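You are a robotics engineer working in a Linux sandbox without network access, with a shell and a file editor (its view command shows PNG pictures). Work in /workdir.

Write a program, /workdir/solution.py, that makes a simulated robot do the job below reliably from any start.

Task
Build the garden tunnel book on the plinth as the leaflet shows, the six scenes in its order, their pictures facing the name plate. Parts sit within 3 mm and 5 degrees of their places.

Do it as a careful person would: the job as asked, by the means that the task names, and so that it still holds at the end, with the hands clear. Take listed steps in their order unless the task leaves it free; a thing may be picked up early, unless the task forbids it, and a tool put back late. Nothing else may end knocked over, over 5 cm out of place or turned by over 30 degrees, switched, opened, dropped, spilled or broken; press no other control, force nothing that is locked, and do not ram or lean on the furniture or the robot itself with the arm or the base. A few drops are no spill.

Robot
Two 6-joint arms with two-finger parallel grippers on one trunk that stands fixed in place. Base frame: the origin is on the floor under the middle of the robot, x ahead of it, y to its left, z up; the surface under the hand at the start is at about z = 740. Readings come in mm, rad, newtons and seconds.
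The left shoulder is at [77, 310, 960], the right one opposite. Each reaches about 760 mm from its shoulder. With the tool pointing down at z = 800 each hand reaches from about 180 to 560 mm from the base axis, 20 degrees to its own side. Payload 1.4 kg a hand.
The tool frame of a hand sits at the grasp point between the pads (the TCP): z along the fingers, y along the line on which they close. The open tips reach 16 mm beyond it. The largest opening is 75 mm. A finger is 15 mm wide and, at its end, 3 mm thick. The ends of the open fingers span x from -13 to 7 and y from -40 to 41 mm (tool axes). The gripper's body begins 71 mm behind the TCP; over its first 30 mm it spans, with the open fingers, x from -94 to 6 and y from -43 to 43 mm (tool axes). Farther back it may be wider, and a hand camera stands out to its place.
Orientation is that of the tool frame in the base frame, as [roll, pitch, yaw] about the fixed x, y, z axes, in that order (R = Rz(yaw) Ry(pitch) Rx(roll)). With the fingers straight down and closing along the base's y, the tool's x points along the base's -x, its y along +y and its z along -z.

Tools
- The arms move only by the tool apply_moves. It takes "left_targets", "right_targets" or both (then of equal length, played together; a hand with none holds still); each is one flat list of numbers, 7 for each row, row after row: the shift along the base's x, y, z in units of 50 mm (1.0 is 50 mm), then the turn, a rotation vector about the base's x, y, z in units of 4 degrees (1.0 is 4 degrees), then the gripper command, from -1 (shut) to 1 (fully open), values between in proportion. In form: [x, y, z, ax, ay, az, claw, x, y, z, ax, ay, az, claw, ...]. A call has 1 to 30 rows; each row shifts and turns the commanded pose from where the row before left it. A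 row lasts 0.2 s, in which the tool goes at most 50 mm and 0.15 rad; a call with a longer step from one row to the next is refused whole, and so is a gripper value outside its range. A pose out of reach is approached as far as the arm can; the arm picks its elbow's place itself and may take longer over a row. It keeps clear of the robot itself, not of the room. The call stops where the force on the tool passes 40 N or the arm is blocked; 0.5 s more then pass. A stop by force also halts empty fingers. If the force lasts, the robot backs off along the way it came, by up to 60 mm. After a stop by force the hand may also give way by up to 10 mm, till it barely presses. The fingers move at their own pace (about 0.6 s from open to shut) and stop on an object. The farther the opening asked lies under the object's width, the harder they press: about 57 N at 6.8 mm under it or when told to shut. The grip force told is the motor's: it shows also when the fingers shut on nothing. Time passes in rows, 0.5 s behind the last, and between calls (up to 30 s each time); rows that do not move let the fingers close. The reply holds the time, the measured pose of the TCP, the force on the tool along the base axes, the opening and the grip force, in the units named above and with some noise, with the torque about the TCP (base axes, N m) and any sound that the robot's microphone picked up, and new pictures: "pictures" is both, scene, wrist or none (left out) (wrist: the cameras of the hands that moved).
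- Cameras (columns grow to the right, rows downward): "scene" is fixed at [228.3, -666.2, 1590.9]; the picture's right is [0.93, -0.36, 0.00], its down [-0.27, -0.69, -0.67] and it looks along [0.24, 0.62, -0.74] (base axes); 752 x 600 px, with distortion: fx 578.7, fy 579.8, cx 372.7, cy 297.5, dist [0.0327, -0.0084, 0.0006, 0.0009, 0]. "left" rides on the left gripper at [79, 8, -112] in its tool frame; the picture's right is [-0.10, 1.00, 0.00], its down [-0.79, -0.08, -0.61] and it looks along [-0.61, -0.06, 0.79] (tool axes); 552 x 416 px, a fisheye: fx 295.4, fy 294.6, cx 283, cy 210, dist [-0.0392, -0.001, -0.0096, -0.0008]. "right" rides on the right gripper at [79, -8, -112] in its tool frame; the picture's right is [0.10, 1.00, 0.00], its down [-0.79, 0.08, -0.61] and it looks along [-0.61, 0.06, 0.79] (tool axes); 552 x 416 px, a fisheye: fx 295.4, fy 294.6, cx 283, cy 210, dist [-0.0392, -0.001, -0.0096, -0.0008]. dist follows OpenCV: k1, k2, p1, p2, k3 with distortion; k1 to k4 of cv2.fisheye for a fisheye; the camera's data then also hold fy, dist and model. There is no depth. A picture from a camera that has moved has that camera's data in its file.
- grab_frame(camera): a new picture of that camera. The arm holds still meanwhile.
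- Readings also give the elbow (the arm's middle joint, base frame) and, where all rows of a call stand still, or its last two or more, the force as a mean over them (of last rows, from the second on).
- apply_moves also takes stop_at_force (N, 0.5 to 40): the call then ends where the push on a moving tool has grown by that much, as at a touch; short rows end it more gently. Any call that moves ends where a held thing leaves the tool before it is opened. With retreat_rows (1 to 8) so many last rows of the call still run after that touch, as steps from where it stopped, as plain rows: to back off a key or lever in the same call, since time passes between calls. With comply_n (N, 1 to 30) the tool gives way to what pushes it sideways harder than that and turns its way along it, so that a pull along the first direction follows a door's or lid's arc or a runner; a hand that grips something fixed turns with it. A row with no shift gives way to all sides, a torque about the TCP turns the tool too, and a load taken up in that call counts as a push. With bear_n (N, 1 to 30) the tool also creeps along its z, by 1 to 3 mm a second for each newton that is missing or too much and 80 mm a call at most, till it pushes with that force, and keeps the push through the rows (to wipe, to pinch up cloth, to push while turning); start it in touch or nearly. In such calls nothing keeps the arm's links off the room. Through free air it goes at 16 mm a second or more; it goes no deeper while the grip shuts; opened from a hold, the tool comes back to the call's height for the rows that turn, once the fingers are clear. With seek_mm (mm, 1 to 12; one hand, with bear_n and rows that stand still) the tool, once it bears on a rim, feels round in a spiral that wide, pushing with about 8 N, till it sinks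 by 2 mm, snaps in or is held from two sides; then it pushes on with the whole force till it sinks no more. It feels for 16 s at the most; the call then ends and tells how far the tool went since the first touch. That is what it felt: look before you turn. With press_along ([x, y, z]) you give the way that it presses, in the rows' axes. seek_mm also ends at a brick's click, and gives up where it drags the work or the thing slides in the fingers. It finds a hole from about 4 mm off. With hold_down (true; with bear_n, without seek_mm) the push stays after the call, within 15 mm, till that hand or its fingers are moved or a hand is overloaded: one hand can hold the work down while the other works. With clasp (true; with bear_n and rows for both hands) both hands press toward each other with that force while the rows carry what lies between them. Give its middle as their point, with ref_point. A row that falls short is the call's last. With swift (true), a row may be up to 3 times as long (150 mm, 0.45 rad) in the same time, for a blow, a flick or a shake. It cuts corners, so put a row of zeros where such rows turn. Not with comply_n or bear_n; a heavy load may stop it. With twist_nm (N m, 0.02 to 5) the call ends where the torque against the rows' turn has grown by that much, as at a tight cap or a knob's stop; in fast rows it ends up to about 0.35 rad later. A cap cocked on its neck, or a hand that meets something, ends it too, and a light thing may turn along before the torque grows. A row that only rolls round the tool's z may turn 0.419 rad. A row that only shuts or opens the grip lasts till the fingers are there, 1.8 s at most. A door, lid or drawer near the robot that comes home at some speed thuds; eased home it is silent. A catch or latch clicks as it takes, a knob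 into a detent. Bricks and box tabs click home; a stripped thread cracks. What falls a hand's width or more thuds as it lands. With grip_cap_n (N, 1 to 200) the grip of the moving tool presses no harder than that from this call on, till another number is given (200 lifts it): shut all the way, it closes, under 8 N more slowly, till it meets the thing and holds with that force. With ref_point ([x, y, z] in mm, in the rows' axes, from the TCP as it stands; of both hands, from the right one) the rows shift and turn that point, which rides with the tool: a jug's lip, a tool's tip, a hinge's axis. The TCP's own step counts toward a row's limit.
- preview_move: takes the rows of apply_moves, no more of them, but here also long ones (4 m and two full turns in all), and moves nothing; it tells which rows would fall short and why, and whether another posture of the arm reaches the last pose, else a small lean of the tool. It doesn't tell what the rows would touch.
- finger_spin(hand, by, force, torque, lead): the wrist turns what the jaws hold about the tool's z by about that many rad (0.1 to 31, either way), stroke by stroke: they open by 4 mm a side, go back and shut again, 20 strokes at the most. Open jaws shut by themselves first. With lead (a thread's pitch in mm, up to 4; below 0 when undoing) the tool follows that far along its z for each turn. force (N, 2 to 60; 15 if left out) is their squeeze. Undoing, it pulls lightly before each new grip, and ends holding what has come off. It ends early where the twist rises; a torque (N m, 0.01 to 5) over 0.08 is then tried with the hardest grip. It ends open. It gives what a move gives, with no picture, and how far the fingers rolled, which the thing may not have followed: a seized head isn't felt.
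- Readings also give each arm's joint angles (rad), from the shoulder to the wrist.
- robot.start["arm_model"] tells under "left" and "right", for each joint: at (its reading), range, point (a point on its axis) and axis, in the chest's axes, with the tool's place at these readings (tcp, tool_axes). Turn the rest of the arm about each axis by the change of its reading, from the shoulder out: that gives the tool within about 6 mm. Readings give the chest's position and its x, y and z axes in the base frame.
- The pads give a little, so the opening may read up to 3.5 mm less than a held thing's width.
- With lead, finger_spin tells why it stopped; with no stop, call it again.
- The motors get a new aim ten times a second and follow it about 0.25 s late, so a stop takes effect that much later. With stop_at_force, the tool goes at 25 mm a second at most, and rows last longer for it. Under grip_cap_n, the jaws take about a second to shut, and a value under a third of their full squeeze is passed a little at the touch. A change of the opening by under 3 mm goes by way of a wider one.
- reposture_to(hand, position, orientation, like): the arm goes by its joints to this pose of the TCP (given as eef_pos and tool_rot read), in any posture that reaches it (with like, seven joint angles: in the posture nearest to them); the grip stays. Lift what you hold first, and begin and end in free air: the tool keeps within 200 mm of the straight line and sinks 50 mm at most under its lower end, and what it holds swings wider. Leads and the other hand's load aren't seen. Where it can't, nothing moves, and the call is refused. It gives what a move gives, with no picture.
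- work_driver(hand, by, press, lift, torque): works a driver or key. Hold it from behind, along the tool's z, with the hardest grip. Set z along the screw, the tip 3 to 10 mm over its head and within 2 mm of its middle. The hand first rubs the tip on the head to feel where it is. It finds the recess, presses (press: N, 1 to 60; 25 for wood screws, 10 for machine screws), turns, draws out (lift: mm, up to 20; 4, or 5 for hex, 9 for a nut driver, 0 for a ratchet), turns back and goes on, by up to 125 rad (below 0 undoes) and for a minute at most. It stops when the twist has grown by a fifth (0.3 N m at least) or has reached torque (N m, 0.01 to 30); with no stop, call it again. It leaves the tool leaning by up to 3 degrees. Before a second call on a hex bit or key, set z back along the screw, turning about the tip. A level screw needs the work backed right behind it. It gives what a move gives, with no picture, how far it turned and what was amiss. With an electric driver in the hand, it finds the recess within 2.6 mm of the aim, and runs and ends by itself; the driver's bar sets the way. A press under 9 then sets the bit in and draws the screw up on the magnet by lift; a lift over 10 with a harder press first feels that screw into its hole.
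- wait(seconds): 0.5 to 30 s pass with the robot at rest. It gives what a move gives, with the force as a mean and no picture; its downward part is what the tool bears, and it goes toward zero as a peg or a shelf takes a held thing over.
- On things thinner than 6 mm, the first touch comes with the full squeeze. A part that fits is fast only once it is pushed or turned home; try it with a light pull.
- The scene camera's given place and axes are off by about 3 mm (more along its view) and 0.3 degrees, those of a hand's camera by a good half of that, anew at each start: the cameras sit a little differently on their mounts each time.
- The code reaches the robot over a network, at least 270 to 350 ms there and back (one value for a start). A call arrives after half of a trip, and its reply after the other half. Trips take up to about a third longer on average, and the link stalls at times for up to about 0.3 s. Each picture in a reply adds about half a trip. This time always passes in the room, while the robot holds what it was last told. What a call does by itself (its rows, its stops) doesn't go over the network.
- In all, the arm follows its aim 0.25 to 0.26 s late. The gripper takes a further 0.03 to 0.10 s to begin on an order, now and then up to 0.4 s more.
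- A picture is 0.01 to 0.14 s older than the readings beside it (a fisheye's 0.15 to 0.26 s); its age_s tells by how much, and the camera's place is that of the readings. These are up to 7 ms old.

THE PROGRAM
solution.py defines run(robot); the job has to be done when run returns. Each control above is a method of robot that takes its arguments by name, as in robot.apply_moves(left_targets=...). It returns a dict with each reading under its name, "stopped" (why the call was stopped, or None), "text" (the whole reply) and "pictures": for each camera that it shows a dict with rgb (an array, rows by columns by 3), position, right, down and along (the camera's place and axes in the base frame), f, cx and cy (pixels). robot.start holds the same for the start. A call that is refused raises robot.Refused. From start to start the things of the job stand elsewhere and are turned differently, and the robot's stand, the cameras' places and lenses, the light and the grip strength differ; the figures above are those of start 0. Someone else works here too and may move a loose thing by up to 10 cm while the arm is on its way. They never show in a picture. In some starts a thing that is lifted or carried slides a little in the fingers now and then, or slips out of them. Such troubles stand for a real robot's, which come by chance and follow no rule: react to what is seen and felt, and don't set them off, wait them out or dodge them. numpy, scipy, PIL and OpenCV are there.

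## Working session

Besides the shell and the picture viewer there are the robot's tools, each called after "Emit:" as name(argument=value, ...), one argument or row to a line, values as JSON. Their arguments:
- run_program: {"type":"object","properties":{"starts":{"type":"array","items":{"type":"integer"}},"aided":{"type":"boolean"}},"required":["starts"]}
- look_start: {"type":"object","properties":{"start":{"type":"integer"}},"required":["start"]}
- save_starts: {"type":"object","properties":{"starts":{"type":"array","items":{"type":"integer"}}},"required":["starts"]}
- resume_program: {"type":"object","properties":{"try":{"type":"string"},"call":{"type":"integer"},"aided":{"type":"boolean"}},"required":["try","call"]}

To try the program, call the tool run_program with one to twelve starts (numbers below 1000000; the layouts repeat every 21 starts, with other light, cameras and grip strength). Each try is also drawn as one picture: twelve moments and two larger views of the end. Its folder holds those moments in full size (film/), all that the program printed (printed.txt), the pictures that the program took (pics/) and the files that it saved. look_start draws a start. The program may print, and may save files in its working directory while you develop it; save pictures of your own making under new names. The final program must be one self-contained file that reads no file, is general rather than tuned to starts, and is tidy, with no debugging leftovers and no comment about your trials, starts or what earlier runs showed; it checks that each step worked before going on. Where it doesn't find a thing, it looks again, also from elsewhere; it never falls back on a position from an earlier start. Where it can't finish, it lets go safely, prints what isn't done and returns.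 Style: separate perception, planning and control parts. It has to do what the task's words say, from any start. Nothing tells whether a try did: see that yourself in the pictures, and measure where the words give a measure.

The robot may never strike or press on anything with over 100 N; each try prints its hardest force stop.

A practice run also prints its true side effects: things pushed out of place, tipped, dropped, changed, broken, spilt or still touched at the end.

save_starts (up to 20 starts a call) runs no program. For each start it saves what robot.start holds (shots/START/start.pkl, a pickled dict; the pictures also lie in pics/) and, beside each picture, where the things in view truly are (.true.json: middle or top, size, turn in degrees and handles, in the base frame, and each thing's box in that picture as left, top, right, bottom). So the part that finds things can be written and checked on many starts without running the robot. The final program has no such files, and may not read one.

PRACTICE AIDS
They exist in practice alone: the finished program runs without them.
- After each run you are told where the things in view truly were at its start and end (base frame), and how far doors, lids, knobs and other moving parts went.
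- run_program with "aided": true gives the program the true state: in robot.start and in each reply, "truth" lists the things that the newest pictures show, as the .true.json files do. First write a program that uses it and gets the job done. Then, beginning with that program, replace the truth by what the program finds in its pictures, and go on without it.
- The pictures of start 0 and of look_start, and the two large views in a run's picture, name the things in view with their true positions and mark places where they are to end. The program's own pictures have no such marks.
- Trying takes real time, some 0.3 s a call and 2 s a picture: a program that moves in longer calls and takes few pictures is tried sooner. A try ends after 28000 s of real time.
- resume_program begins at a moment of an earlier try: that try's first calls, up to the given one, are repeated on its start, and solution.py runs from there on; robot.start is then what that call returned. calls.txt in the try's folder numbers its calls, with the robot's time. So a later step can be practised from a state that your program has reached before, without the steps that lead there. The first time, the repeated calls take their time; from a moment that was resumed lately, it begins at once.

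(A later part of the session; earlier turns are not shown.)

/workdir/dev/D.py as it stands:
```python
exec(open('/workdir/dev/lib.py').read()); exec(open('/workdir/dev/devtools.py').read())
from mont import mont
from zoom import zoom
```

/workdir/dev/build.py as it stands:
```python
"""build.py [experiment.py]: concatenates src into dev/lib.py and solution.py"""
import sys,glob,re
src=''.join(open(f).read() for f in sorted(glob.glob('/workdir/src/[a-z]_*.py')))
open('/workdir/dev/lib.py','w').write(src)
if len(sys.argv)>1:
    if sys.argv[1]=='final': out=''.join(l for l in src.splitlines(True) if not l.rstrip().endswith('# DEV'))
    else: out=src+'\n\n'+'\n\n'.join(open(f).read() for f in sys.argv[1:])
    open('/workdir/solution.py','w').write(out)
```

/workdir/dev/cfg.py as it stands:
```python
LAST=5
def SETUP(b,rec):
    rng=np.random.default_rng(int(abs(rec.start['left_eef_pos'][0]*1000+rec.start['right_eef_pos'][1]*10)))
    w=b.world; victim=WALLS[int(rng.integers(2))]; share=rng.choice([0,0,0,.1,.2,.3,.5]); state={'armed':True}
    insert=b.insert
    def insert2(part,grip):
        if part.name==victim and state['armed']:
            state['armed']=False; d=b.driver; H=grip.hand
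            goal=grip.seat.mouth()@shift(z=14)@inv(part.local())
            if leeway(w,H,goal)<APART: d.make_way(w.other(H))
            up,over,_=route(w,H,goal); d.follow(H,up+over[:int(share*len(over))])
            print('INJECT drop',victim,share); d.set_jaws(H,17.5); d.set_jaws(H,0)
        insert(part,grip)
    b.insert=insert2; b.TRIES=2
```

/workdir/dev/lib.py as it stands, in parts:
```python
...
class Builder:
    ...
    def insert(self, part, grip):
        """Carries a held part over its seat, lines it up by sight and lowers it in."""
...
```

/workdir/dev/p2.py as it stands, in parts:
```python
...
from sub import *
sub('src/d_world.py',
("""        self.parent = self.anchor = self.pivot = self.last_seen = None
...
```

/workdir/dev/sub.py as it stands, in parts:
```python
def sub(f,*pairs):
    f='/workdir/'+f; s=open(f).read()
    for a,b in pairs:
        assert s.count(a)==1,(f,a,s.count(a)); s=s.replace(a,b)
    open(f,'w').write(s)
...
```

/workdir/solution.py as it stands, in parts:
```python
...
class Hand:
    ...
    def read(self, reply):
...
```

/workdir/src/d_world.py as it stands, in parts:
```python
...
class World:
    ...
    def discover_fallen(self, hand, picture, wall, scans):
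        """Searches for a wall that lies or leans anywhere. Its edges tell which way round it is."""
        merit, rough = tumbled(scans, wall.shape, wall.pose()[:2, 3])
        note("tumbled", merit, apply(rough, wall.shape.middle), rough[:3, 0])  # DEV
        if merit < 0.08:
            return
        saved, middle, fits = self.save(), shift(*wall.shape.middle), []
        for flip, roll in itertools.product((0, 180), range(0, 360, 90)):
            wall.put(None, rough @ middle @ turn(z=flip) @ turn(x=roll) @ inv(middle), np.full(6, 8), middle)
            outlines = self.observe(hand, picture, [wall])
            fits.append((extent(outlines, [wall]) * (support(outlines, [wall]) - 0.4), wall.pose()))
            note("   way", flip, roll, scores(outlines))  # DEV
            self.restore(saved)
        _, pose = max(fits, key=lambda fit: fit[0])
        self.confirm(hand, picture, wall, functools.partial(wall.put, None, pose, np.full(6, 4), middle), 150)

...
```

```bash
cd /workdir; cp -r src dev/src_v5; cp dev/cfg.py dev/cfg_drop.py; python dev/build.py final; grep -n "note(\|remark(\|DEV" solution.py; python -c "import ast;ast.parse(open('solution.py').read())"; wc solution.py; cat dev/devtools.py; cat dev/e4.py
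```

```text
 1753  9980 83634 solution.py
import pickle, time, sys
np.set_printoptions(precision=2,suppress=True,linewidth=200)
def tpose(t,dz):
    return shift(*t['centre'])@turn(z=t['yaw'])@shift(z=-dz)
NAMES={'plinth':'weighted plinth','wall board':'board for walls and scenes','roof board':'board for roof and scenes','roof':'pergola roof','crest':'gold crest','blue':'blue sky scene','yellow':'yellow cottage scene','green':'green fence scene','purple':'purple vine scene','pink':'pink blossom scene','cream':'cream arch scene'}
def truth_world(start,truth=None):
    w=World(start); T={t['name']:t for t in truth or start['truth']}
    for n in ('plinth',*BOARDS): w.things[n].put(None,shift(*T[NAMES[n]]['centre'][:2],TABLE)@turn(z=T[NAMES[n]]['yaw']),(.5,.5,.1,.05,.05,.5))
    w.things['roof'].put(None,tpose(T[NAMES['roof']],11),(2,2,3,5,5,1))
    return w
def draw(pic,outl,s=3,crop=False):
    im=cv2.resize(np.clip(pic.rgb[...,::-1],0,255).astype(np.uint8),None,fx=s,fy=s,interpolation=cv2.INTER_CUBIC); A=[]
    for o in outl:
        P=o.pixels+o.normals*o.expected[:,None]; A.append(P)
        for p,h in zip(P,o.hits): cv2.circle(im,(int((p[0]+.5)*s*8-4),int((p[1]+.5)*s*8-4)),7,(0,255,0) if h else (0,0,255),-1,cv2.LINE_AA,3)
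    if crop and A:
        A=np.concatenate(A); a=np.maximum((A.min(0)-12)*s,0).astype(int); b=((A.max(0)+12)*s).astype(int); im=im[a[1]:b[1],a[0]:b[0]]
    return im
def rectify(pic,cam,T,xs,zs,res=8,plane='xz',off=0):
    u,v=np.meshgrid(np.arange(xs[0],xs[1],1/res),np.arange(zs[1],zs[0],-1/res)); o=0*u+off
    P=np.stack({'xz':[u,o,v],'xy':[u,v,o],'yz':[o,u,v]}[plane],-1); uv=pic.project(apply(inv(cam)@T,P)).astype(np.float32)
    im=cv2.remap(np.clip(pic.rgb[...,::-1],0,255).astype(np.uint8),uv[...,0],uv[...,1],cv2.INTER_CUBIC)
    for x in range(int(np.ceil(xs[0]/10))*10,int(xs[1])+1,10):
        X=int((x-xs[0])*res); cv2.putText(im,str(x),(X-10,12),0,.4,(0,255,255),1)
        for z in range(int(np.ceil(zs[0]/10))*10,int(zs[1])+1,10):
            Z=int((zs[1]-z)*res); cv2.circle(im,(X,Z),1,(0,255,255),-1); cv2.putText(im,str(z),(0,Z+4),0,.4,(0,255,255),1)
    return im
def render(w,pic,cam):
    h,ww=pic.rgb.shape[:2]; uv=np.stack(np.meshgrid(np.arange(ww),np.arange(h)),-1).reshape(-1,2); S=w.solids()
    return np.concatenate([cast(S,cam,pic.rays(uv[i:i+20000]))[1] for i in range(0,len(uv),20000)]).reshape(h,ww,3)[...,::-1].astype(np.uint8)
class Rec:
    """robot wrapper that logs all calls"""
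    def __init__(s,robot,n=0): s.r=robot; s.start=robot.start; s.Refused=robot.Refused; s.log=[('start',robot.start)]; s.last=robot.start; s.tag=''; s.n=n; s.truth=robot.start.get('truth'); s.t0=time.time()
    def __getattr__(s,k):
        def f(**kw):
            r=getattr(s.r,k)(**kw); s.n+=1
            if 'left_opening' in r: s.last=r
            s.log.append((s.tag,dict(s.last,pictures=r.get('pictures'),truth=r.get('truth'),call=k,kw=kw,n=s.n)))
            return r
        return f
    def save(s): pickle.dump(s.log,open('log.pkl','wb')); print('calls',s.n,'robot time',s.last['time_s'],'real',round(time.time()-s.t0))
def state(d,H):
    r=d.reply; s=H.side
    return 'pos %s F %s T %s op %s gf %s stop %s %s'%(H.pose()[:3,3],r[s+'_ft_force'],r[s+'_wrist_torque'],r[s+'_opening'],r[s+'_gripper_force'],r['stopped'],[l for l in r['text'].split('\n') if ':' not in l or 'sound' in l.lower() or 'reach' in l])
def scores(o): return ' '.join('%s %d/%d'%(SHORT.get(b.name,b.name[:4]),v.share.sum(),100*v.score) for b,v in o.items())
def lookpose(target,yaw,pitch,dist,roll=0,el=25):
    R=turn(z=yaw)@turn(y=-pitch)@turn(x=roll)@DOWN
    ray=apply(R,[-np.sin(np.radians(el)),0,np.cos(np.radians(el))])
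    return frame(R[:3,:3],np.array(target)-dist*ray-apply(R,[79,0,-112]))
def room(H,T): return H.arm.solve(H.reading_for(T))[1]
def checkpoint(name,rec,w,d):
    pickle.dump(dict(n=rec.n,state=w.state,spread=w.spread,jaws=d.jaws,things={k:(getattr(b.parent,'name',getattr(b.parent,'side',None)),b.anchor,b.pivot) for k,b in w.things.items()},start=rec.start0 if 'start0' in rec.__dict__ else rec.start),open(name+'.ck','wb')); print('checkpoint',name,'call',rec.n)
def restore(path,robot):
    c=pickle.load(open(path,'rb')); w=truth_world(c['start']); rec=Rec(robot,c['n']); rec.start0=c['start']; d=Driver(rec,w); d.take(robot.start); d.jaws=c['jaws']
    w.state,w.spread=c['state'],c['spread']
    for k,(p,a,pv) in c['things'].items(): w.things[k].pivot=pv; w.things[k].parent=w.things.get(p) or w.hands.get(p); w.things[k].anchor=a
    return rec,w,d
def hold(w,H,b,doubt=(1,.5,1,.5,1,.5)):
    b.put(H,inv(H.pose())@b.pose(),doubt)
def replay(run,skip=(),upto=None):
    L=pickle.load(open(run+'/log.pkl','rb')); w=truth_world(L[0][1]); V=[]
    for i,(tag,r) in enumerate(L[:upto]):
        if 'left_opening' in r: last=r
        for h in SIDES:
            if h in (r.get('pictures') or {}):
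                for H in w.hands.values(): H.read(last)
                H=w.hands[h]; pic=Picture(r['pictures'][h]); o=w.observe(H,pic,w.placed())
                V.append(dict(i=i,tag=tag,side=h,pic=pic,cam=H.camera.pose(),tool=H.pose(),op=H.opening,mask=w.mask(H,pic),poses={b.name:b.pose() for b in w.placed()},sc={b.name:(len(v.index),v.score) for b,v in o.items()}))
    return w,V
import inspect
def defaults(fn): return {k:float(v.default) for k,v in inspect.signature(fn).parameters.items() if v.default is not inspect._empty}
class Fixed:
    def __init__(s,shape,T,name=''): s.shape,s.T,s.name=shape,T,name
    def pose(s): return s.T
def refine(fn,names,free,w,V,par=None,iters=4,sd=(.5,.5,.5,.4,.4,.4),arg=lambda n:(),limit=(2.5,1.6,1,.7,.6,.6),prior=.03):
    par=dict(defaults(fn),**(par or {})); shapes={n:b.shape for n,b in w.things.items()}; X={}
    for it in range(iters):
        H=np.eye(len(free))*prior; g=np.zeros(len(free)); sc=[]; dP={}; out=[]
        for n in names:
            sh=shapes[n]=Shape(fn(*arg(n),**par)); tg=np.array(sh.tags)
            def pts(p):
                Vx=[np.array(v,float) for _,v in fn(*arg(n),**p)]
                return np.array([Vx[ip][a]*(1-t)+Vx[ip][b]*t for ip,a,b,t in sh.tags])
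            p0=pts(par); dP[n]=np.stack([(pts(dict(par,**{k:par[k]+.01}))-p0)/.01 for k in free],-1)
        for iv,v in enumerate(V):
            solids=[(shapes.get(n) or v['shapes'][n],T) for n,T in v['poses'].items()]
            for n in names:
                if n not in v['poses'] or np.linalg.norm(v['poses'][n][:3,3]-v['cam'][:3,3])>380: continue
                x=X.get((iv,n),np.zeros(6)); M=shift(*shapes[n].middle)
                b=Fixed(shapes[n],v['poses'][n]@M@step(x)@inv(M),n); S=[(sh,b.T if T is v['poses'][n] else T) for sh,T in solids]
                o=Outline(b,v['pic'],v['cam'],S,v['mask'])
                if len(o.index)<20: continue
                o.search(v['cam'],np.eye(6)*100,limit[it]); dx=np.zeros(6); Pi=np.diag(1/np.square(sd))
                for k in range(4):
                    A,p=o.match(dx); dx=np.linalg.solve(A+Pi,p-Pi@x)
                X[iv,n]=x+dx; sc.append((o.score,len(o.index))); out.append((v,o))
                if o.score<.25: continue
                r=o.found-o.slopes@dx; wt=o.good*o.share/(1+(r/o.width)**2)**2/(2*o.width)**2
                Jd=np.einsum('nc,nck->nk',o.slopes[:,:3],dP[n][o.index]); Jc=o.slopes; Hc=np.linalg.inv((Jc.T*wt)@Jc+Pi); C=(Jc.T*wt)@Jd
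                H+=(Jd.T*wt)@Jd-C.T@Hc@C; g+=(Jd.T*wt)@r
        d=np.linalg.solve(H,g)
        for k,x in zip(free,d): par[k]+=x
        sc=np.array(sc)
    print(fn.__name__,'score %.3f'%(sc[:,0]@sc[:,1]/sc[:,1].sum()),', '.join('%s=%.2f(%.2f)'%(k,par[k],s) for k,s in zip(free,np.sqrt(np.diag(np.linalg.inv(H))))))
    return par,out
def showfit(out,path,n=6,cols=3,s=4):
    from mont import mont
    out=sorted(out,key=lambda x:-x[1].share.sum())[:2*n:2]
    mont([draw(v['pic'],[o],s,True) for v,o in out],path,cols,1)
def view_outlines(v,shapes,names,limit=.6):
    pic=Picture(v['data']); S=[(shapes[n],T) for n,T in v['poses'].items()]+[(shapes['grip'+k[-1]],T) for k,T in v['grip'].items()]; out=[]
    for n in names:
        o=Outline(Fixed(shapes[n],v['poses'][n],n),pic,v['cam'],S,v['mask'])
        if len(o.index)>8: o.search(v['cam'],np.eye(6)*100,limit); o.match(np.zeros(6)); out.append(o)
    return pic,out
def all_shapes(): return dict(kit(),grip0=Shape(palm_pieces()),grip1=Shape(finger_pieces(-1)),grip2=Shape(finger_pieces(1)))
def shot(k):
    import json,glob
    st=pickle.load(open('/workdir/shots/%d/start.pkl'%k,'rb')); T={}
    for f in glob.glob('/workdir/shots/%d/pics/*.true.json'%k): T.update({t['name']:t for t in json.load(open(f))['things']})
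    return st,T

VERBOSE=True; NOTES=sys.stdout; _print=print
def note(*a):
    if VERBOSE: _print(*[('%.2f'%x if isinstance(x,(float,np.floating)) else x) for x in a],file=NOTES,flush=True)

SHORT={'first wall':'W1','second wall':'W2','wall board':'BL','roof board':'BR','left finger':'f','right finger':'f'}
def remark(reply,hand,goal):
    odd=[l for l in reply['text'].split('\n') if not l.startswith(('left_','right_','time_s','chest','head pan','stops so far','left joints','right joints'))]
    f=np.array(reply[hand.side+'_ft_force']); e=change(goal,hand.reading)
    if odd or reply['stopped'] or np.abs(f).max()>7 or np.abs(e[:3]).max()>7: note('   REPLY',hand.side[0],'t',reply['time_s'],'F',f,'miss',e.round(1),'op',hand.opening,odd,reply['stopped'])
def dump(b,rec,k):
    w=b.world; nm=lambda x:getattr(x,'name',getattr(x,'side',None))
    pickle.dump(dict(k=k,n=rec.n,state=w.state,spread=w.spread,jaws=b.driver.jaws,start=b.start,things={k:(nm(t.parent),t.anchor,t.pivot) for k,t in w.things.items()}),open('%02d.ck'%k,'wb'))
def load(path,rec):
    c=pickle.load(open(path,'rb')); now=rec.start; rec.start=c['start']; rec.n=c['n']; b=Builder(rec); w=b.world
    for H in b.hands: H.read(now)
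    b.driver.jaws=c['jaws']; w.state,w.spread=c['state'],c['spread']
    for k,(p,a,pv) in c['things'].items(): t=w.things[k]; t.pivot=pv; t.parent=w.things.get(p) or w.hands.get(p); t.anchor=a; t.lost=a is None
    return b,c['k']
def record_views(rec):
    VV={}
    def snapshot(w,H): return dict(cam=H.camera.pose(),tool=H.pose(),poses={b.name:b.pose() for b in w.placed()},held={b.name:b.parent.side for b in w.placed() if hasattr(b.parent,'side')},parents={b.name:getattr(b.parent,'name',None) for b in w.placed()},
        grip={'%s%d'%(h.side,k):b.pose() for h in w.hands.values() for k,b in enumerate([h]+h.fingers)},errors=w.state[H.rows].copy(),foot=w.state[H.foot.rows].copy(),joints=H.joints.copy())
    def hook(name):
        old=getattr(World,name)
        def f(w,H,pic,*a):
            i=len(rec.log)-1
            if i not in VV: VV[i]=dict(i=i,n=rec.n,tag=rec.tag,side=H.side,before=snapshot(w,H),mask=np.packbits(w.mask(H,pic)))
            r=old(w,H,pic,*a); VV[i].update(snapshot(w,H)); return r
        setattr(World,name,f)
    for n in ('survey','track','discover'): hook(n)
    return VV
RESUME=None; LAST=99; SETUP=None
def run(robot):
    global NOTES,print
    NOTES=open('notes.txt','w'); k=0
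    def print(*a): note('!!',*a); _print('[%d/%d]'%(k,rec.n),' '.join(map(str,a))[:100])
    rec=Rec(robot); VV=record_views(rec)
    b,first=load(RESUME,rec) if RESUME else (Builder(rec),0)
    if SETUP: SETUP(b,rec)
    try:
        try:
            for k,task in list(enumerate(b.steps()))[first:LAST]:
                note('== step',k,'call',rec.n,'t',rec.last['time_s'],'real',round(time.time()-rec.t0),'cpu',round(time.process_time())); dump(b,rec,k); rec.tag=k
                b.attempt(task)
        except Trouble: print('NOT DONE',b.undone())
        if LAST==99: b.withdraw()
    finally:
        pickle.dump(rec.log,open('log.pkl','wb')); pickle.dump(list(VV.values()),open('views.pkl','wb'))
        for t in b.world.placed(): note(t.name,unstep(t.pose()))
```

Emit:
run_program(
  starts=[101],
)

```text
start 101: the program ran to its end; ended at 656 s after 378 calls; force stops 0; side effects: none; picture: runs/021_start101/film.png
truly, at the start (base frame, mm): weighted plinth middle [427.0, -78.0, 753.0], turned 155.0 degrees; grooved wall middle [569.0, 329.0, 799.0], turned -110.0 degrees; grooved wall middle [550.0, 277.0, 799.0], turned -110.0 degrees; blue sky scene middle [574.0, 145.0, 786.0], turned -110.0 degrees; yellow cottage scene middle [491.0, 175.0, 786.0], turned -110.0 degrees; green fence scene middle [450.0, 190.0, 786.0], turned -110.0 degrees; purple vine scene middle [487.0, -254.0, 786.0], turned -86.0 degrees; pink blossom scene middle [532.0, 160.0, 786.0], turned -110.0 degrees; cream arch scene middle [553.0, -249.0, 786.0], turned -86.0 degrees; pergola roof middle [421.0, -357.0, 757.0], turned -83.0 degrees; gold crest middle [609.0, -375.0, 772.0], turned -86.0 degrees; board for roof and scenes middle [539.0, -322.0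, 750.0], turned -86.0 degrees; board for walls and scenes middle [534.0, 234.0, 751.0], turned -110.0 degrees
truly, at the end (base frame, mm): weighted plinth middle [323.0, 3.0, 753.0], turned 131.0 degrees; grooved wall middle [291.0, 40.0, 802.0], turned -49.0 degrees; grooved wall middle [356.0, -35.0, 802.0], turned 131.0 degrees; blue sky scene middle [293.0, -24.0, 803.0], turned 131.0 degrees; yellow cottage scene middle [304.0, -13.0, 803.0], turned 131.0 degrees; green fence scene middle [318.0, -4.0, 803.0], turned 131.0 degrees; purple vine scene middle [330.0, 8.0, 803.0], turned 131.0 degrees; pink blossom scene middle [342.0, 18.0, 803.0], turned 132.0 degrees; cream arch scene middle [354.0, 30.0, 803.0], turned 131.0 degrees; pergola roof middle [323.0, 2.0, 853.0], turned -49.0 degrees; gold crest middle [323.0, 2.0, 871.0], turned 131.0 degrees; board for roof and scenes middle [538.0, -322.0, 750.0], turned -86.0 degrees; board for walls and scenes middle [534.0, 234.0, 751.0], turned -110.0 degrees
```

View /workdir/runs/021_start101/film.png

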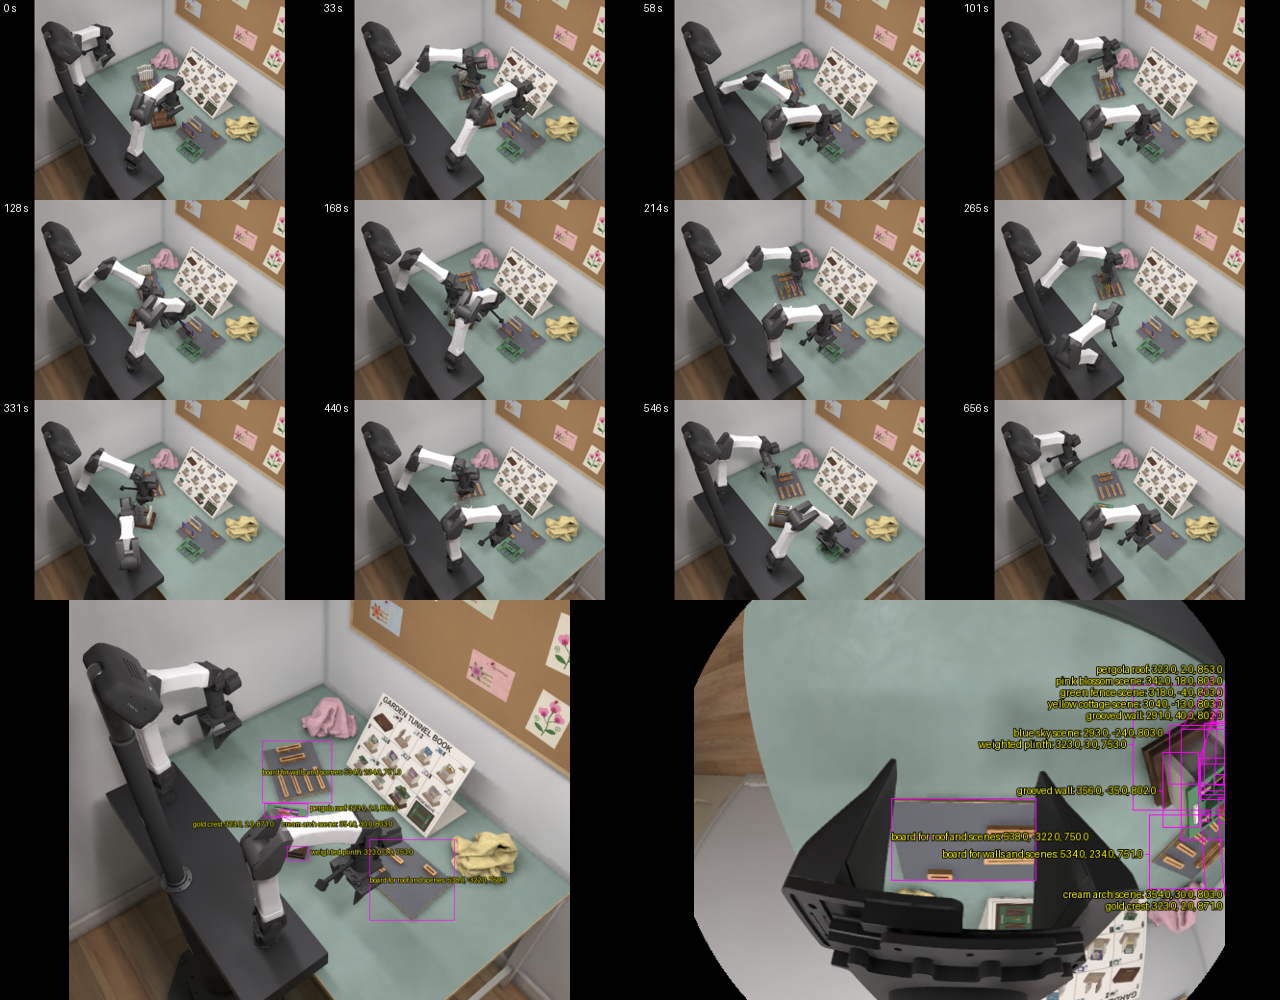

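```bash
cd /workdir; cat runs/021_start101/printed.txt; ls runs/021_start101; cat dev/t43.py; cat dev/R.py
```

```text
calls.txt
film
film.png
pics
printed.txt
solution.py
exec(open('/workdir/dev/R.py').read())
TRUE={'017_start93':(580,376,770),'019_start80':(579,279,770),'020_start82':(426,134,747),'020_start83':(526,201,797),'020_start85':(540,373,798),'020_start87':(619,407,760),'020_start89':(560,378,778),'020_start91':(514,287,797)}
def world_at(L,v):
    w=World(L[0][1])
    for H in w.hands.values(): H.read(L[v['i']][1])
    H=w.hands[v['side']]; w.state=w.state.copy(); w.state[H.rows]=v['errors']; w.state[H.foot.rows]=v['foot']; w.spread*=1e-4
    H.camera.put(H,inv(H.pose())@v['cam'],np.full(6,.05))
    for n,b in w.things.items():
        if n in v['poses']: b.put(None,v['poses'][n],np.full(6,.1))
        else: b.parent=None; b.lost=True
    return w,H
VERBOSE=False; ims=[]; OUT={}
for run,t in TRUE.items():
    V,L=views(run); lost=[v for v in V if not all(n in v['poses'] for n in WALLS) and v['n']>30][:19]
    name=[n for n in WALLS if n not in lost[0]['poses']][0]; last=[v for v in V if v['n']<lost[0]['n'] and name in v['poses']][-1]['poses'][name]
    if '82' in run: last=shift(470,190,880)
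    scans=[]; first=True
    for v in lost:
        pic=Picture(v['data']); px=pic.project(apply(inv(v['cam']),t))
        if not (np.linalg.norm(px-(283,150))<190 and pic.shows(px) and np.linalg.norm(v['cam'][:3,3]-t)<450): continue
        if len(scans)==4: break
        w,H=world_at(L,v); W=w.things[name]; W.put(None,last,np.zeros(6)); W.lost=True; scans.append(w.scan(H,pic)); t0=time.time()
        w.discover_fallen(H,pic,W,scans); P=W.pose()
        if W.lost: print(run,v['n'],'-'); continue
        print(run,v['n'],scores(w.observe(H,pic,[W])),'err',(apply(P,W.shape.middle)-t).round(),'normal',P[:3,0],'tab',P[:3,2],'%.0fs'%(time.time()-t0))
        if first: OUT[run]=(name,P,v['poses'],v['parents']); first=False
pickle.dump(OUT,open('/workdir/dev/fallen.pkl','wb'))
exec(open('/workdir/dev/D.py').read())
import os,io,contextlib
def views(run,force=False):
    """replays a run with its own program; one record for each picture"""
    d='/workdir/runs/'+run; L=pickle.load(open(d+'/log.pkl','rb'))
    if force or not os.path.exists(d+'/views.pkl'):
        class Fake:
            Refused=Exception; start=L[0][1]; i=0
            def __getattr__(s,k):
                def f(**kw):
                    s.i+=1; assert L[s.i][1]['call']==k; return L[s.i][1]
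                return f
        G={}; exec(open(d+'/solution.py').read(),G); fk=Fake(); VV={}; G['Rec'].save=lambda s:None
        def snapshot(w,H): return dict(cam=H.camera.pose(),tool=H.pose(),poses={b.name:b.pose() for b in w.placed()},held={b.name:b.parent.side for b in w.placed() if hasattr(b.parent,'side')},parents={b.name:getattr(b.parent,'name',None) for b in w.placed()},
            grip={'%s%d'%(h.side,k):b.pose() for h in w.hands.values() for k,b in enumerate([h]+h.fingers)},errors=w.state[H.rows].copy(),foot=w.state[H.foot.rows].copy(),joints=H.joints.copy())
        def hook(name):
            old=getattr(G['World'],name)
            def f(w,H,pic,*a):
                v=VV.setdefault(fk.i,dict(i=fk.i,n=L[fk.i][1]['n'],tag=L[fk.i][0],side=H.side,before=snapshot(w,H),mask=np.packbits(w.mask(H,pic)))); r=old(w,H,pic,*a); v.update(snapshot(w,H)); return r
            setattr(G['World'],name,f)
        for n in ('survey','track','discover'): hook(n)
        cwd=os.getcwd(); os.makedirs('/tmp/x',exist_ok=True); os.chdir('/tmp/x')
        try:
            with contextlib.redirect_stdout(io.StringIO()): G['run'](fk)
        except Exception as e: print(run,repr(e),fk.i)
        os.chdir(cwd); pickle.dump(list(VV.values()),open(d+'/views.pkl','wb'))
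    V=pickle.load(open(d+'/views.pkl','rb'))
    for v in V: v['data']=L[v['i']][1]['pictures'][v['side']]; v['mask']=np.unpackbits(v['mask']).reshape(416,552)>0
    return V,L
SH=all_shapes()
def show(v,before=False,s=2,names=None):
    u=dict(v,**v['before']) if before else v; pic,out=view_outlines(u,SH,names or list(u['poses'])); im=np.ascontiguousarray(draw(pic,out,s)[::-1,::-1]); cv2.putText(im,'%d %s%s'%(v['n'],v['side'],' before'*before),(10,30),0,1,(0,255,255),2); return im
```

```bash
cd /workdir; cat dev/t40.py; ls runs | awk -F_ '{print $1}' | sort | uniq -c | tr '\n' ';'; grep -h "slipped\|slid " runs/*/printed.txt | sort | uniq -c | head -40; grep -l "slipped\|slid " runs/*/printed.txt
```

```text
import pickle,glob,numpy as np,os
np.set_printoptions(precision=1,suppress=True,linewidth=200)
for d in sorted(glob.glob('/workdir/runs/01[0-9]_*')):
    if not os.path.exists(d+'/log.pkl'): continue
    L=pickle.load(open(d+'/log.pkl','rb')); prev={}
    for tag,r in L[1:]:
        if r['call']!='apply_moves': continue
        for s in ('left','right'):
            if s+'_targets' not in r['kw']: continue
            jaw=r['kw'][s+'_targets'][-1]; op=r[s+'_opening']; p=prev.get(s)
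            if p and p['jaw']==-1 and jaw==-1 and p['op']-op>.9:
                print(d[-11:],'step',tag,'call',r['n'],s,'op',p['op'],'->',op,'gf',p['gf'],'->',r[s+'_gripper_force'],'dt since shut %.1f'%(r['time_s']-p['t0']),'from',p['pos'],'to',np.array(r[s+'_eef_pos']),'rise since shut %.0f'%(r[s+'_eef_pos'][2]-p['z0']),'rows',len(r['kw'][s+'_targets'])//7,(r['stopped'] or '')[:18])
            same=p and p['jaw']==-1 and jaw==-1
            prev[s]=dict(jaw=jaw,op=op,gf=r[s+'_gripper_force'],pos=np.array(r[s+'_eef_pos']),t0=p['t0'] if same else r['time_s'],z0=p['z0'] if same else r[s+'_eef_pos'][2])
      1 002;      1 004;      1 005;      1 006;      1 007;      1 008;      1 009;      1 010;      1 011;      3 012;      1 013;      6 014;     12 015;     12 016;      8 017;     12 018;      1 019;     10 020;      1 021;      1 [3/41] the first wall has slid down in the fingers
      4 [3/44] the first wall has slipped out
      1 [3/45] the first wall has slipped out
      1 [3/46] the first wall has slipped out
      1 [3/50] the first wall has slipped out
      1 [3/55] the first wall has slipped out; trying again
      1 [4/72] the second wall has slipped out; trying again
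      2 [4/74] the second wall has slipped out
      1 [4/77] the second wall has slipped out
      1 [4/78] the second wall has slipped out
      1 the roof has slipped out
      3 the roof has slipped out; trying again
runs/014_start64/printed.txt
runs/015_start88/printed.txt
runs/015_start90/printed.txt
runs/016_start92/printed.txt
runs/019_start80/printed.txt
runs/020_start81/printed.txt
runs/020_start82/printed.txt
runs/020_start83/printed.txt
runs/020_start84/printed.txt
runs/020_start85/printed.txt
runs/020_start87/printed.txt
runs/020_start88/printed.txt
runs/020_start89/printed.txt
runs/020_start90/printed.txt
runs/020_start91/printed.txt
```

```bash
cd /workdir; timeout 550 python dev/t40.py 2>&1 | tail -50
```

```text
014_start64 step 11 call 280 right op 23.5 -> 0.0 gf 30.3 -> 0.1 dt since shut 11.2 from [ 452.8 -285.1  789.1] to [ 424.  -197.1  904.6] rise since shut 134 rows 19 stopped in row 9 (
015_start84 step 11 call 287 right op 23.5 -> 0.0 gf 27.6 -> 43.5 dt since shut 5.6 from [ 462.5 -380.5  790.5] to [ 471.4 -322.5  911.5] rise since shut 139 rows 20 stopped in row 9 (
015_start88 step 1 call 23 left op 16.7 -> 0.0 gf 50.0 -> 36.5 dt since shut 4.1 from [408.4  59.9 774.6] to [336.3  52.  781.9] rise since shut 11 rows 13 stopped in row 9 (
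015_start88 step 3 call 55 left op 14.4 -> 7.4 gf 29.4 -> 27.8 dt since shut 3.1 from [543.  318.3 840.2] to [543.4 319.1 854.2] rise since shut 21 rows 2 
015_start90 step 4 call 71 left op 14.4 -> 7.4 gf 29.3 -> 27.3 dt since shut 15.3 from [523.2 427.9 855.2] to [354.1 -34.9 869.9] rise since shut 33 rows 29 
015_start91 step 11 call 282 right op 23.5 -> 0.0 gf 27.1 -> 40.6 dt since shut 11.2 from [ 513.3 -295.2  791.1] to [ 483.5 -234.7  908.9] rise since shut 137 rows 23 stopped in row 9 (
016_start92 step 3 call 41 left op 14.5 -> 7.5 gf 27.6 -> 26.6 dt since shut 2.9 from [540.2 358.  840.8] to [540.8 358.1 854. ] rise since shut 20 rows 2 
016_start92 step 4 call 75 left op 15.1 -> 14.2 gf 0.2 -> 29.3 dt since shut 12.1 from [553.9 410.7 852. ] to [546.5 408.8 970.3] rise since shut 136 rows 5 
017_start93 step 4 call 73 left op 14.4 -> 0.0 gf 30.8 -> 46.2 dt since shut 12.5 from [547.5 421.9 852.8] to [543.5 420.9 971.4] rise since shut 137 rows 5 stopped in row 5 (
```

```bash
cd /workdir; cat dev/D.py; cat dev/sub.py; cat dev/t16.py; python - <<'E'
import sys; sys.path.insert(0,'dev')
from sub import *
sub('src/d_world.py',("functools.partial(wall.put, None, pose, np.full(6, 4), middle), 150)","functools.partial(wall.put, None, pose, np.full(6, 4), middle), 100)"))
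E
python dev/build.py; timeout 560 python dev/t43.py
```

```text
exec(open('/workdir/dev/lib.py').read()); exec(open('/workdir/dev/devtools.py').read())
from mont import mont
from zoom import zoom
def sub(f,*pairs):
    f='/workdir/'+f; s=open(f).read()
    for a,b in pairs:
        assert s.count(a)==1,(f,a,s.count(a)); s=s.replace(a,b)
    open(f,'w').write(s)
def cut(f,a,b,new):
    f='/workdir/'+f; s=open(f).read(); assert s.count(a)==1,(a,s.count(a)); i=s.index(a); j=s.index(b,i) if b else len(s); open(f,'w').write(s[:i]+new+s[j:])
exec(open('/workdir/dev/D.py').read())
for k in range(int(sys.argv[1]),int(sys.argv[2])):
  for err in map(float,sys.argv[3:]):
    st,T=shot(k); w=truth_world(st,list(T.values())); P=w.things['plinth']; roof=w.things['roof']; t=time.time(); line='%d %+.0f '%(k,err)
    for H in w.hands.values(): w.state[H.rows[3]]=err
    w.state=w.state.copy()
    for it in range(4):
        if within_reach(w): break
        path=plan_slide(w); dr=distance_to([roof],swept(P,path))
        if dr<8:
            g=plan_grip(w,roof,free_seats(w,roof,path)); line+='roof %s -> %s '%(g.name,unstep(g.seat.local)[[0,1,5]].round()); w.set_down(roof,g.seat.local)
        else:
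            g,p=plan_drag(w,path); line+='drag %s n%d; '%(g and g.name,len(p))
            if not g: break
            w.set_down(P,p[-1])
    for n in Builder.ORDER:
        g=plan_grip(w,w.things[n],seats_of(w,n))
        if not g: line+=n+' NONE; '; break
        M=g.seat.mouth(); v=plan_watch(w,w.other(g.hand),M[:3,3]+(0,0,10),(M@g.handle.pose)[:3,1],[M@shift(z=z)@g.held for z in (-g.seat.depth,40)]); lean=g.tipped(w.things[n].pose())[1]; sl=g.tipped(M)[1]
        line+='%s %s%s%s; '%(n[:3],g.name,' /%d/%d'%(lean,sl) if lean or sl else '','' if v is not None else ' NOVIEW'); w.things[n].put(g.seat.carrier,g.seat.local,np.ones(6))
    print(line.replace('flip ','').replace('tilt ','').replace('left ','L').replace('right ','R'),'%.0fs'%(time.time()-t),flush=True)
017_start93 76 W2 116/91 err [-1.  2.  1.] normal [-0.01  0.   -1.  ] tab [ 0.07 -1.   -0.  ] 2s
017_start93 90 W2 122/94 err [-0.  2.  1.] normal [-0.01  0.   -1.  ] tab [ 0.07 -1.   -0.  ] 3s
017_start93 108 -
019_start80 81 W2 107/98 err [-2.  2. -0.] normal [-0. -0. -1.] tab [-0.2  -0.98  0.  ] 2s
019_start80 87 W2 146/97 err [-1.  2. -0.] normal [-0.    0.01 -1.  ] tab [-0.19 -0.98 -0.01] 3s
019_start80 89 W2 109/94 err [-1.  3.  1.] normal [-0.01  0.   -1.  ] tab [-0.2  -0.98  0.  ] 3s
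019_start80 95 -
020_start82 48 W1 151/85 err [-0.  1.  1.] normal [-0.01 -0.01 -1.  ] tab [-0.92 -0.38  0.01] 2s
020_start82 50 W1 137/89 err [0. 2. 1.] normal [-0.01  0.   -1.  ] tab [-0.92 -0.38  0.  ] 3s
020_start82 56 W1 192/82 err [-0.  0. -0.] normal [-0.01 -0.01 -1.  ] tab [-0.92 -0.38  0.01] 3s
020_start82 58 W1 137/88 err [-0.  1.  0.] normal [-0.   -0.01 -1.  ] tab [-0.92 -0.39  0.01] 3s
020_start83 49 -
020_start83 51 W1 182/95 err [2. 3. 1.] normal [-0.02 -0.96 -0.27] tab [ 0.   -0.27  0.96] 3s
020_start83 57 W1 200/87 err [2. 2. 0.] normal [-0.02 -0.96 -0.27] tab [ 0.01 -0.27  0.96] 3s
020_start83 59 W1 212/95 err [2. 2. 0.] normal [-0.02 -0.96 -0.28] tab [ 0.   -0.28  0.96] 4s
020_start85 47 -
020_start85 61 W1 167/92 err [-1.  1. -0.] normal [ 0.02 -0.98 -0.19] tab [ 0.01 -0.19  0.98] 3s
020_start85 77 -
020_start85 79 W1 136/92 err [-2.  1.  1.] normal [ 0.02 -0.98 -0.19] tab [ 0.01 -0.19  0.98] 4s
020_start87 77 W2 617/86 err [0. 1. 1.] normal [0.26 0.04 0.97] tab [ 0.97 -0.04 -0.25] 2s
020_start87 91 W2 586/84 err [-0.  1.  2.] normal [0.26 0.04 0.96] tab [ 0.96 -0.04 -0.26] 2s
020_start89 53 W1 162/92 err [-1.  3.  1.] normal [ 0.01 -0.22 -0.98] tab [-0.06 -0.97  0.22] 2s
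020_start89 67 W1 156/91 err [-1.  3.  1.] normal [ 0.01 -0.22 -0.98] tab [-0.06 -0.97  0.22] 3s
020_start89 83 -
020_start89 85 W1 131/92 err [-1.  3.  1.] normal [ 0.02 -0.22 -0.98] tab [-0.06 -0.97  0.22] 4s
020_start91 47 W1 162/96 err [0. 0. 1.] normal [ 0.08 -0.96 -0.25] tab [ 0.03 -0.25  0.97] 2s
020_start91 49 W1 197/96 err [1. 0. 1.] normal [ 0.09 -0.96 -0.26] tab [ 0.02 -0.26  0.97] 3s
020_start91 55 W1 228/88 err [-1. -0.  1.] normal [ 0.08 -0.96 -0.26] tab [ 0.04 -0.25  0.97] 3s
020_start91 57 W1 149/85 err [ 1. -0. -0.] normal [ 0.08 -0.96 -0.25] tab [ 0.03 -0.25  0.97] 3s
```

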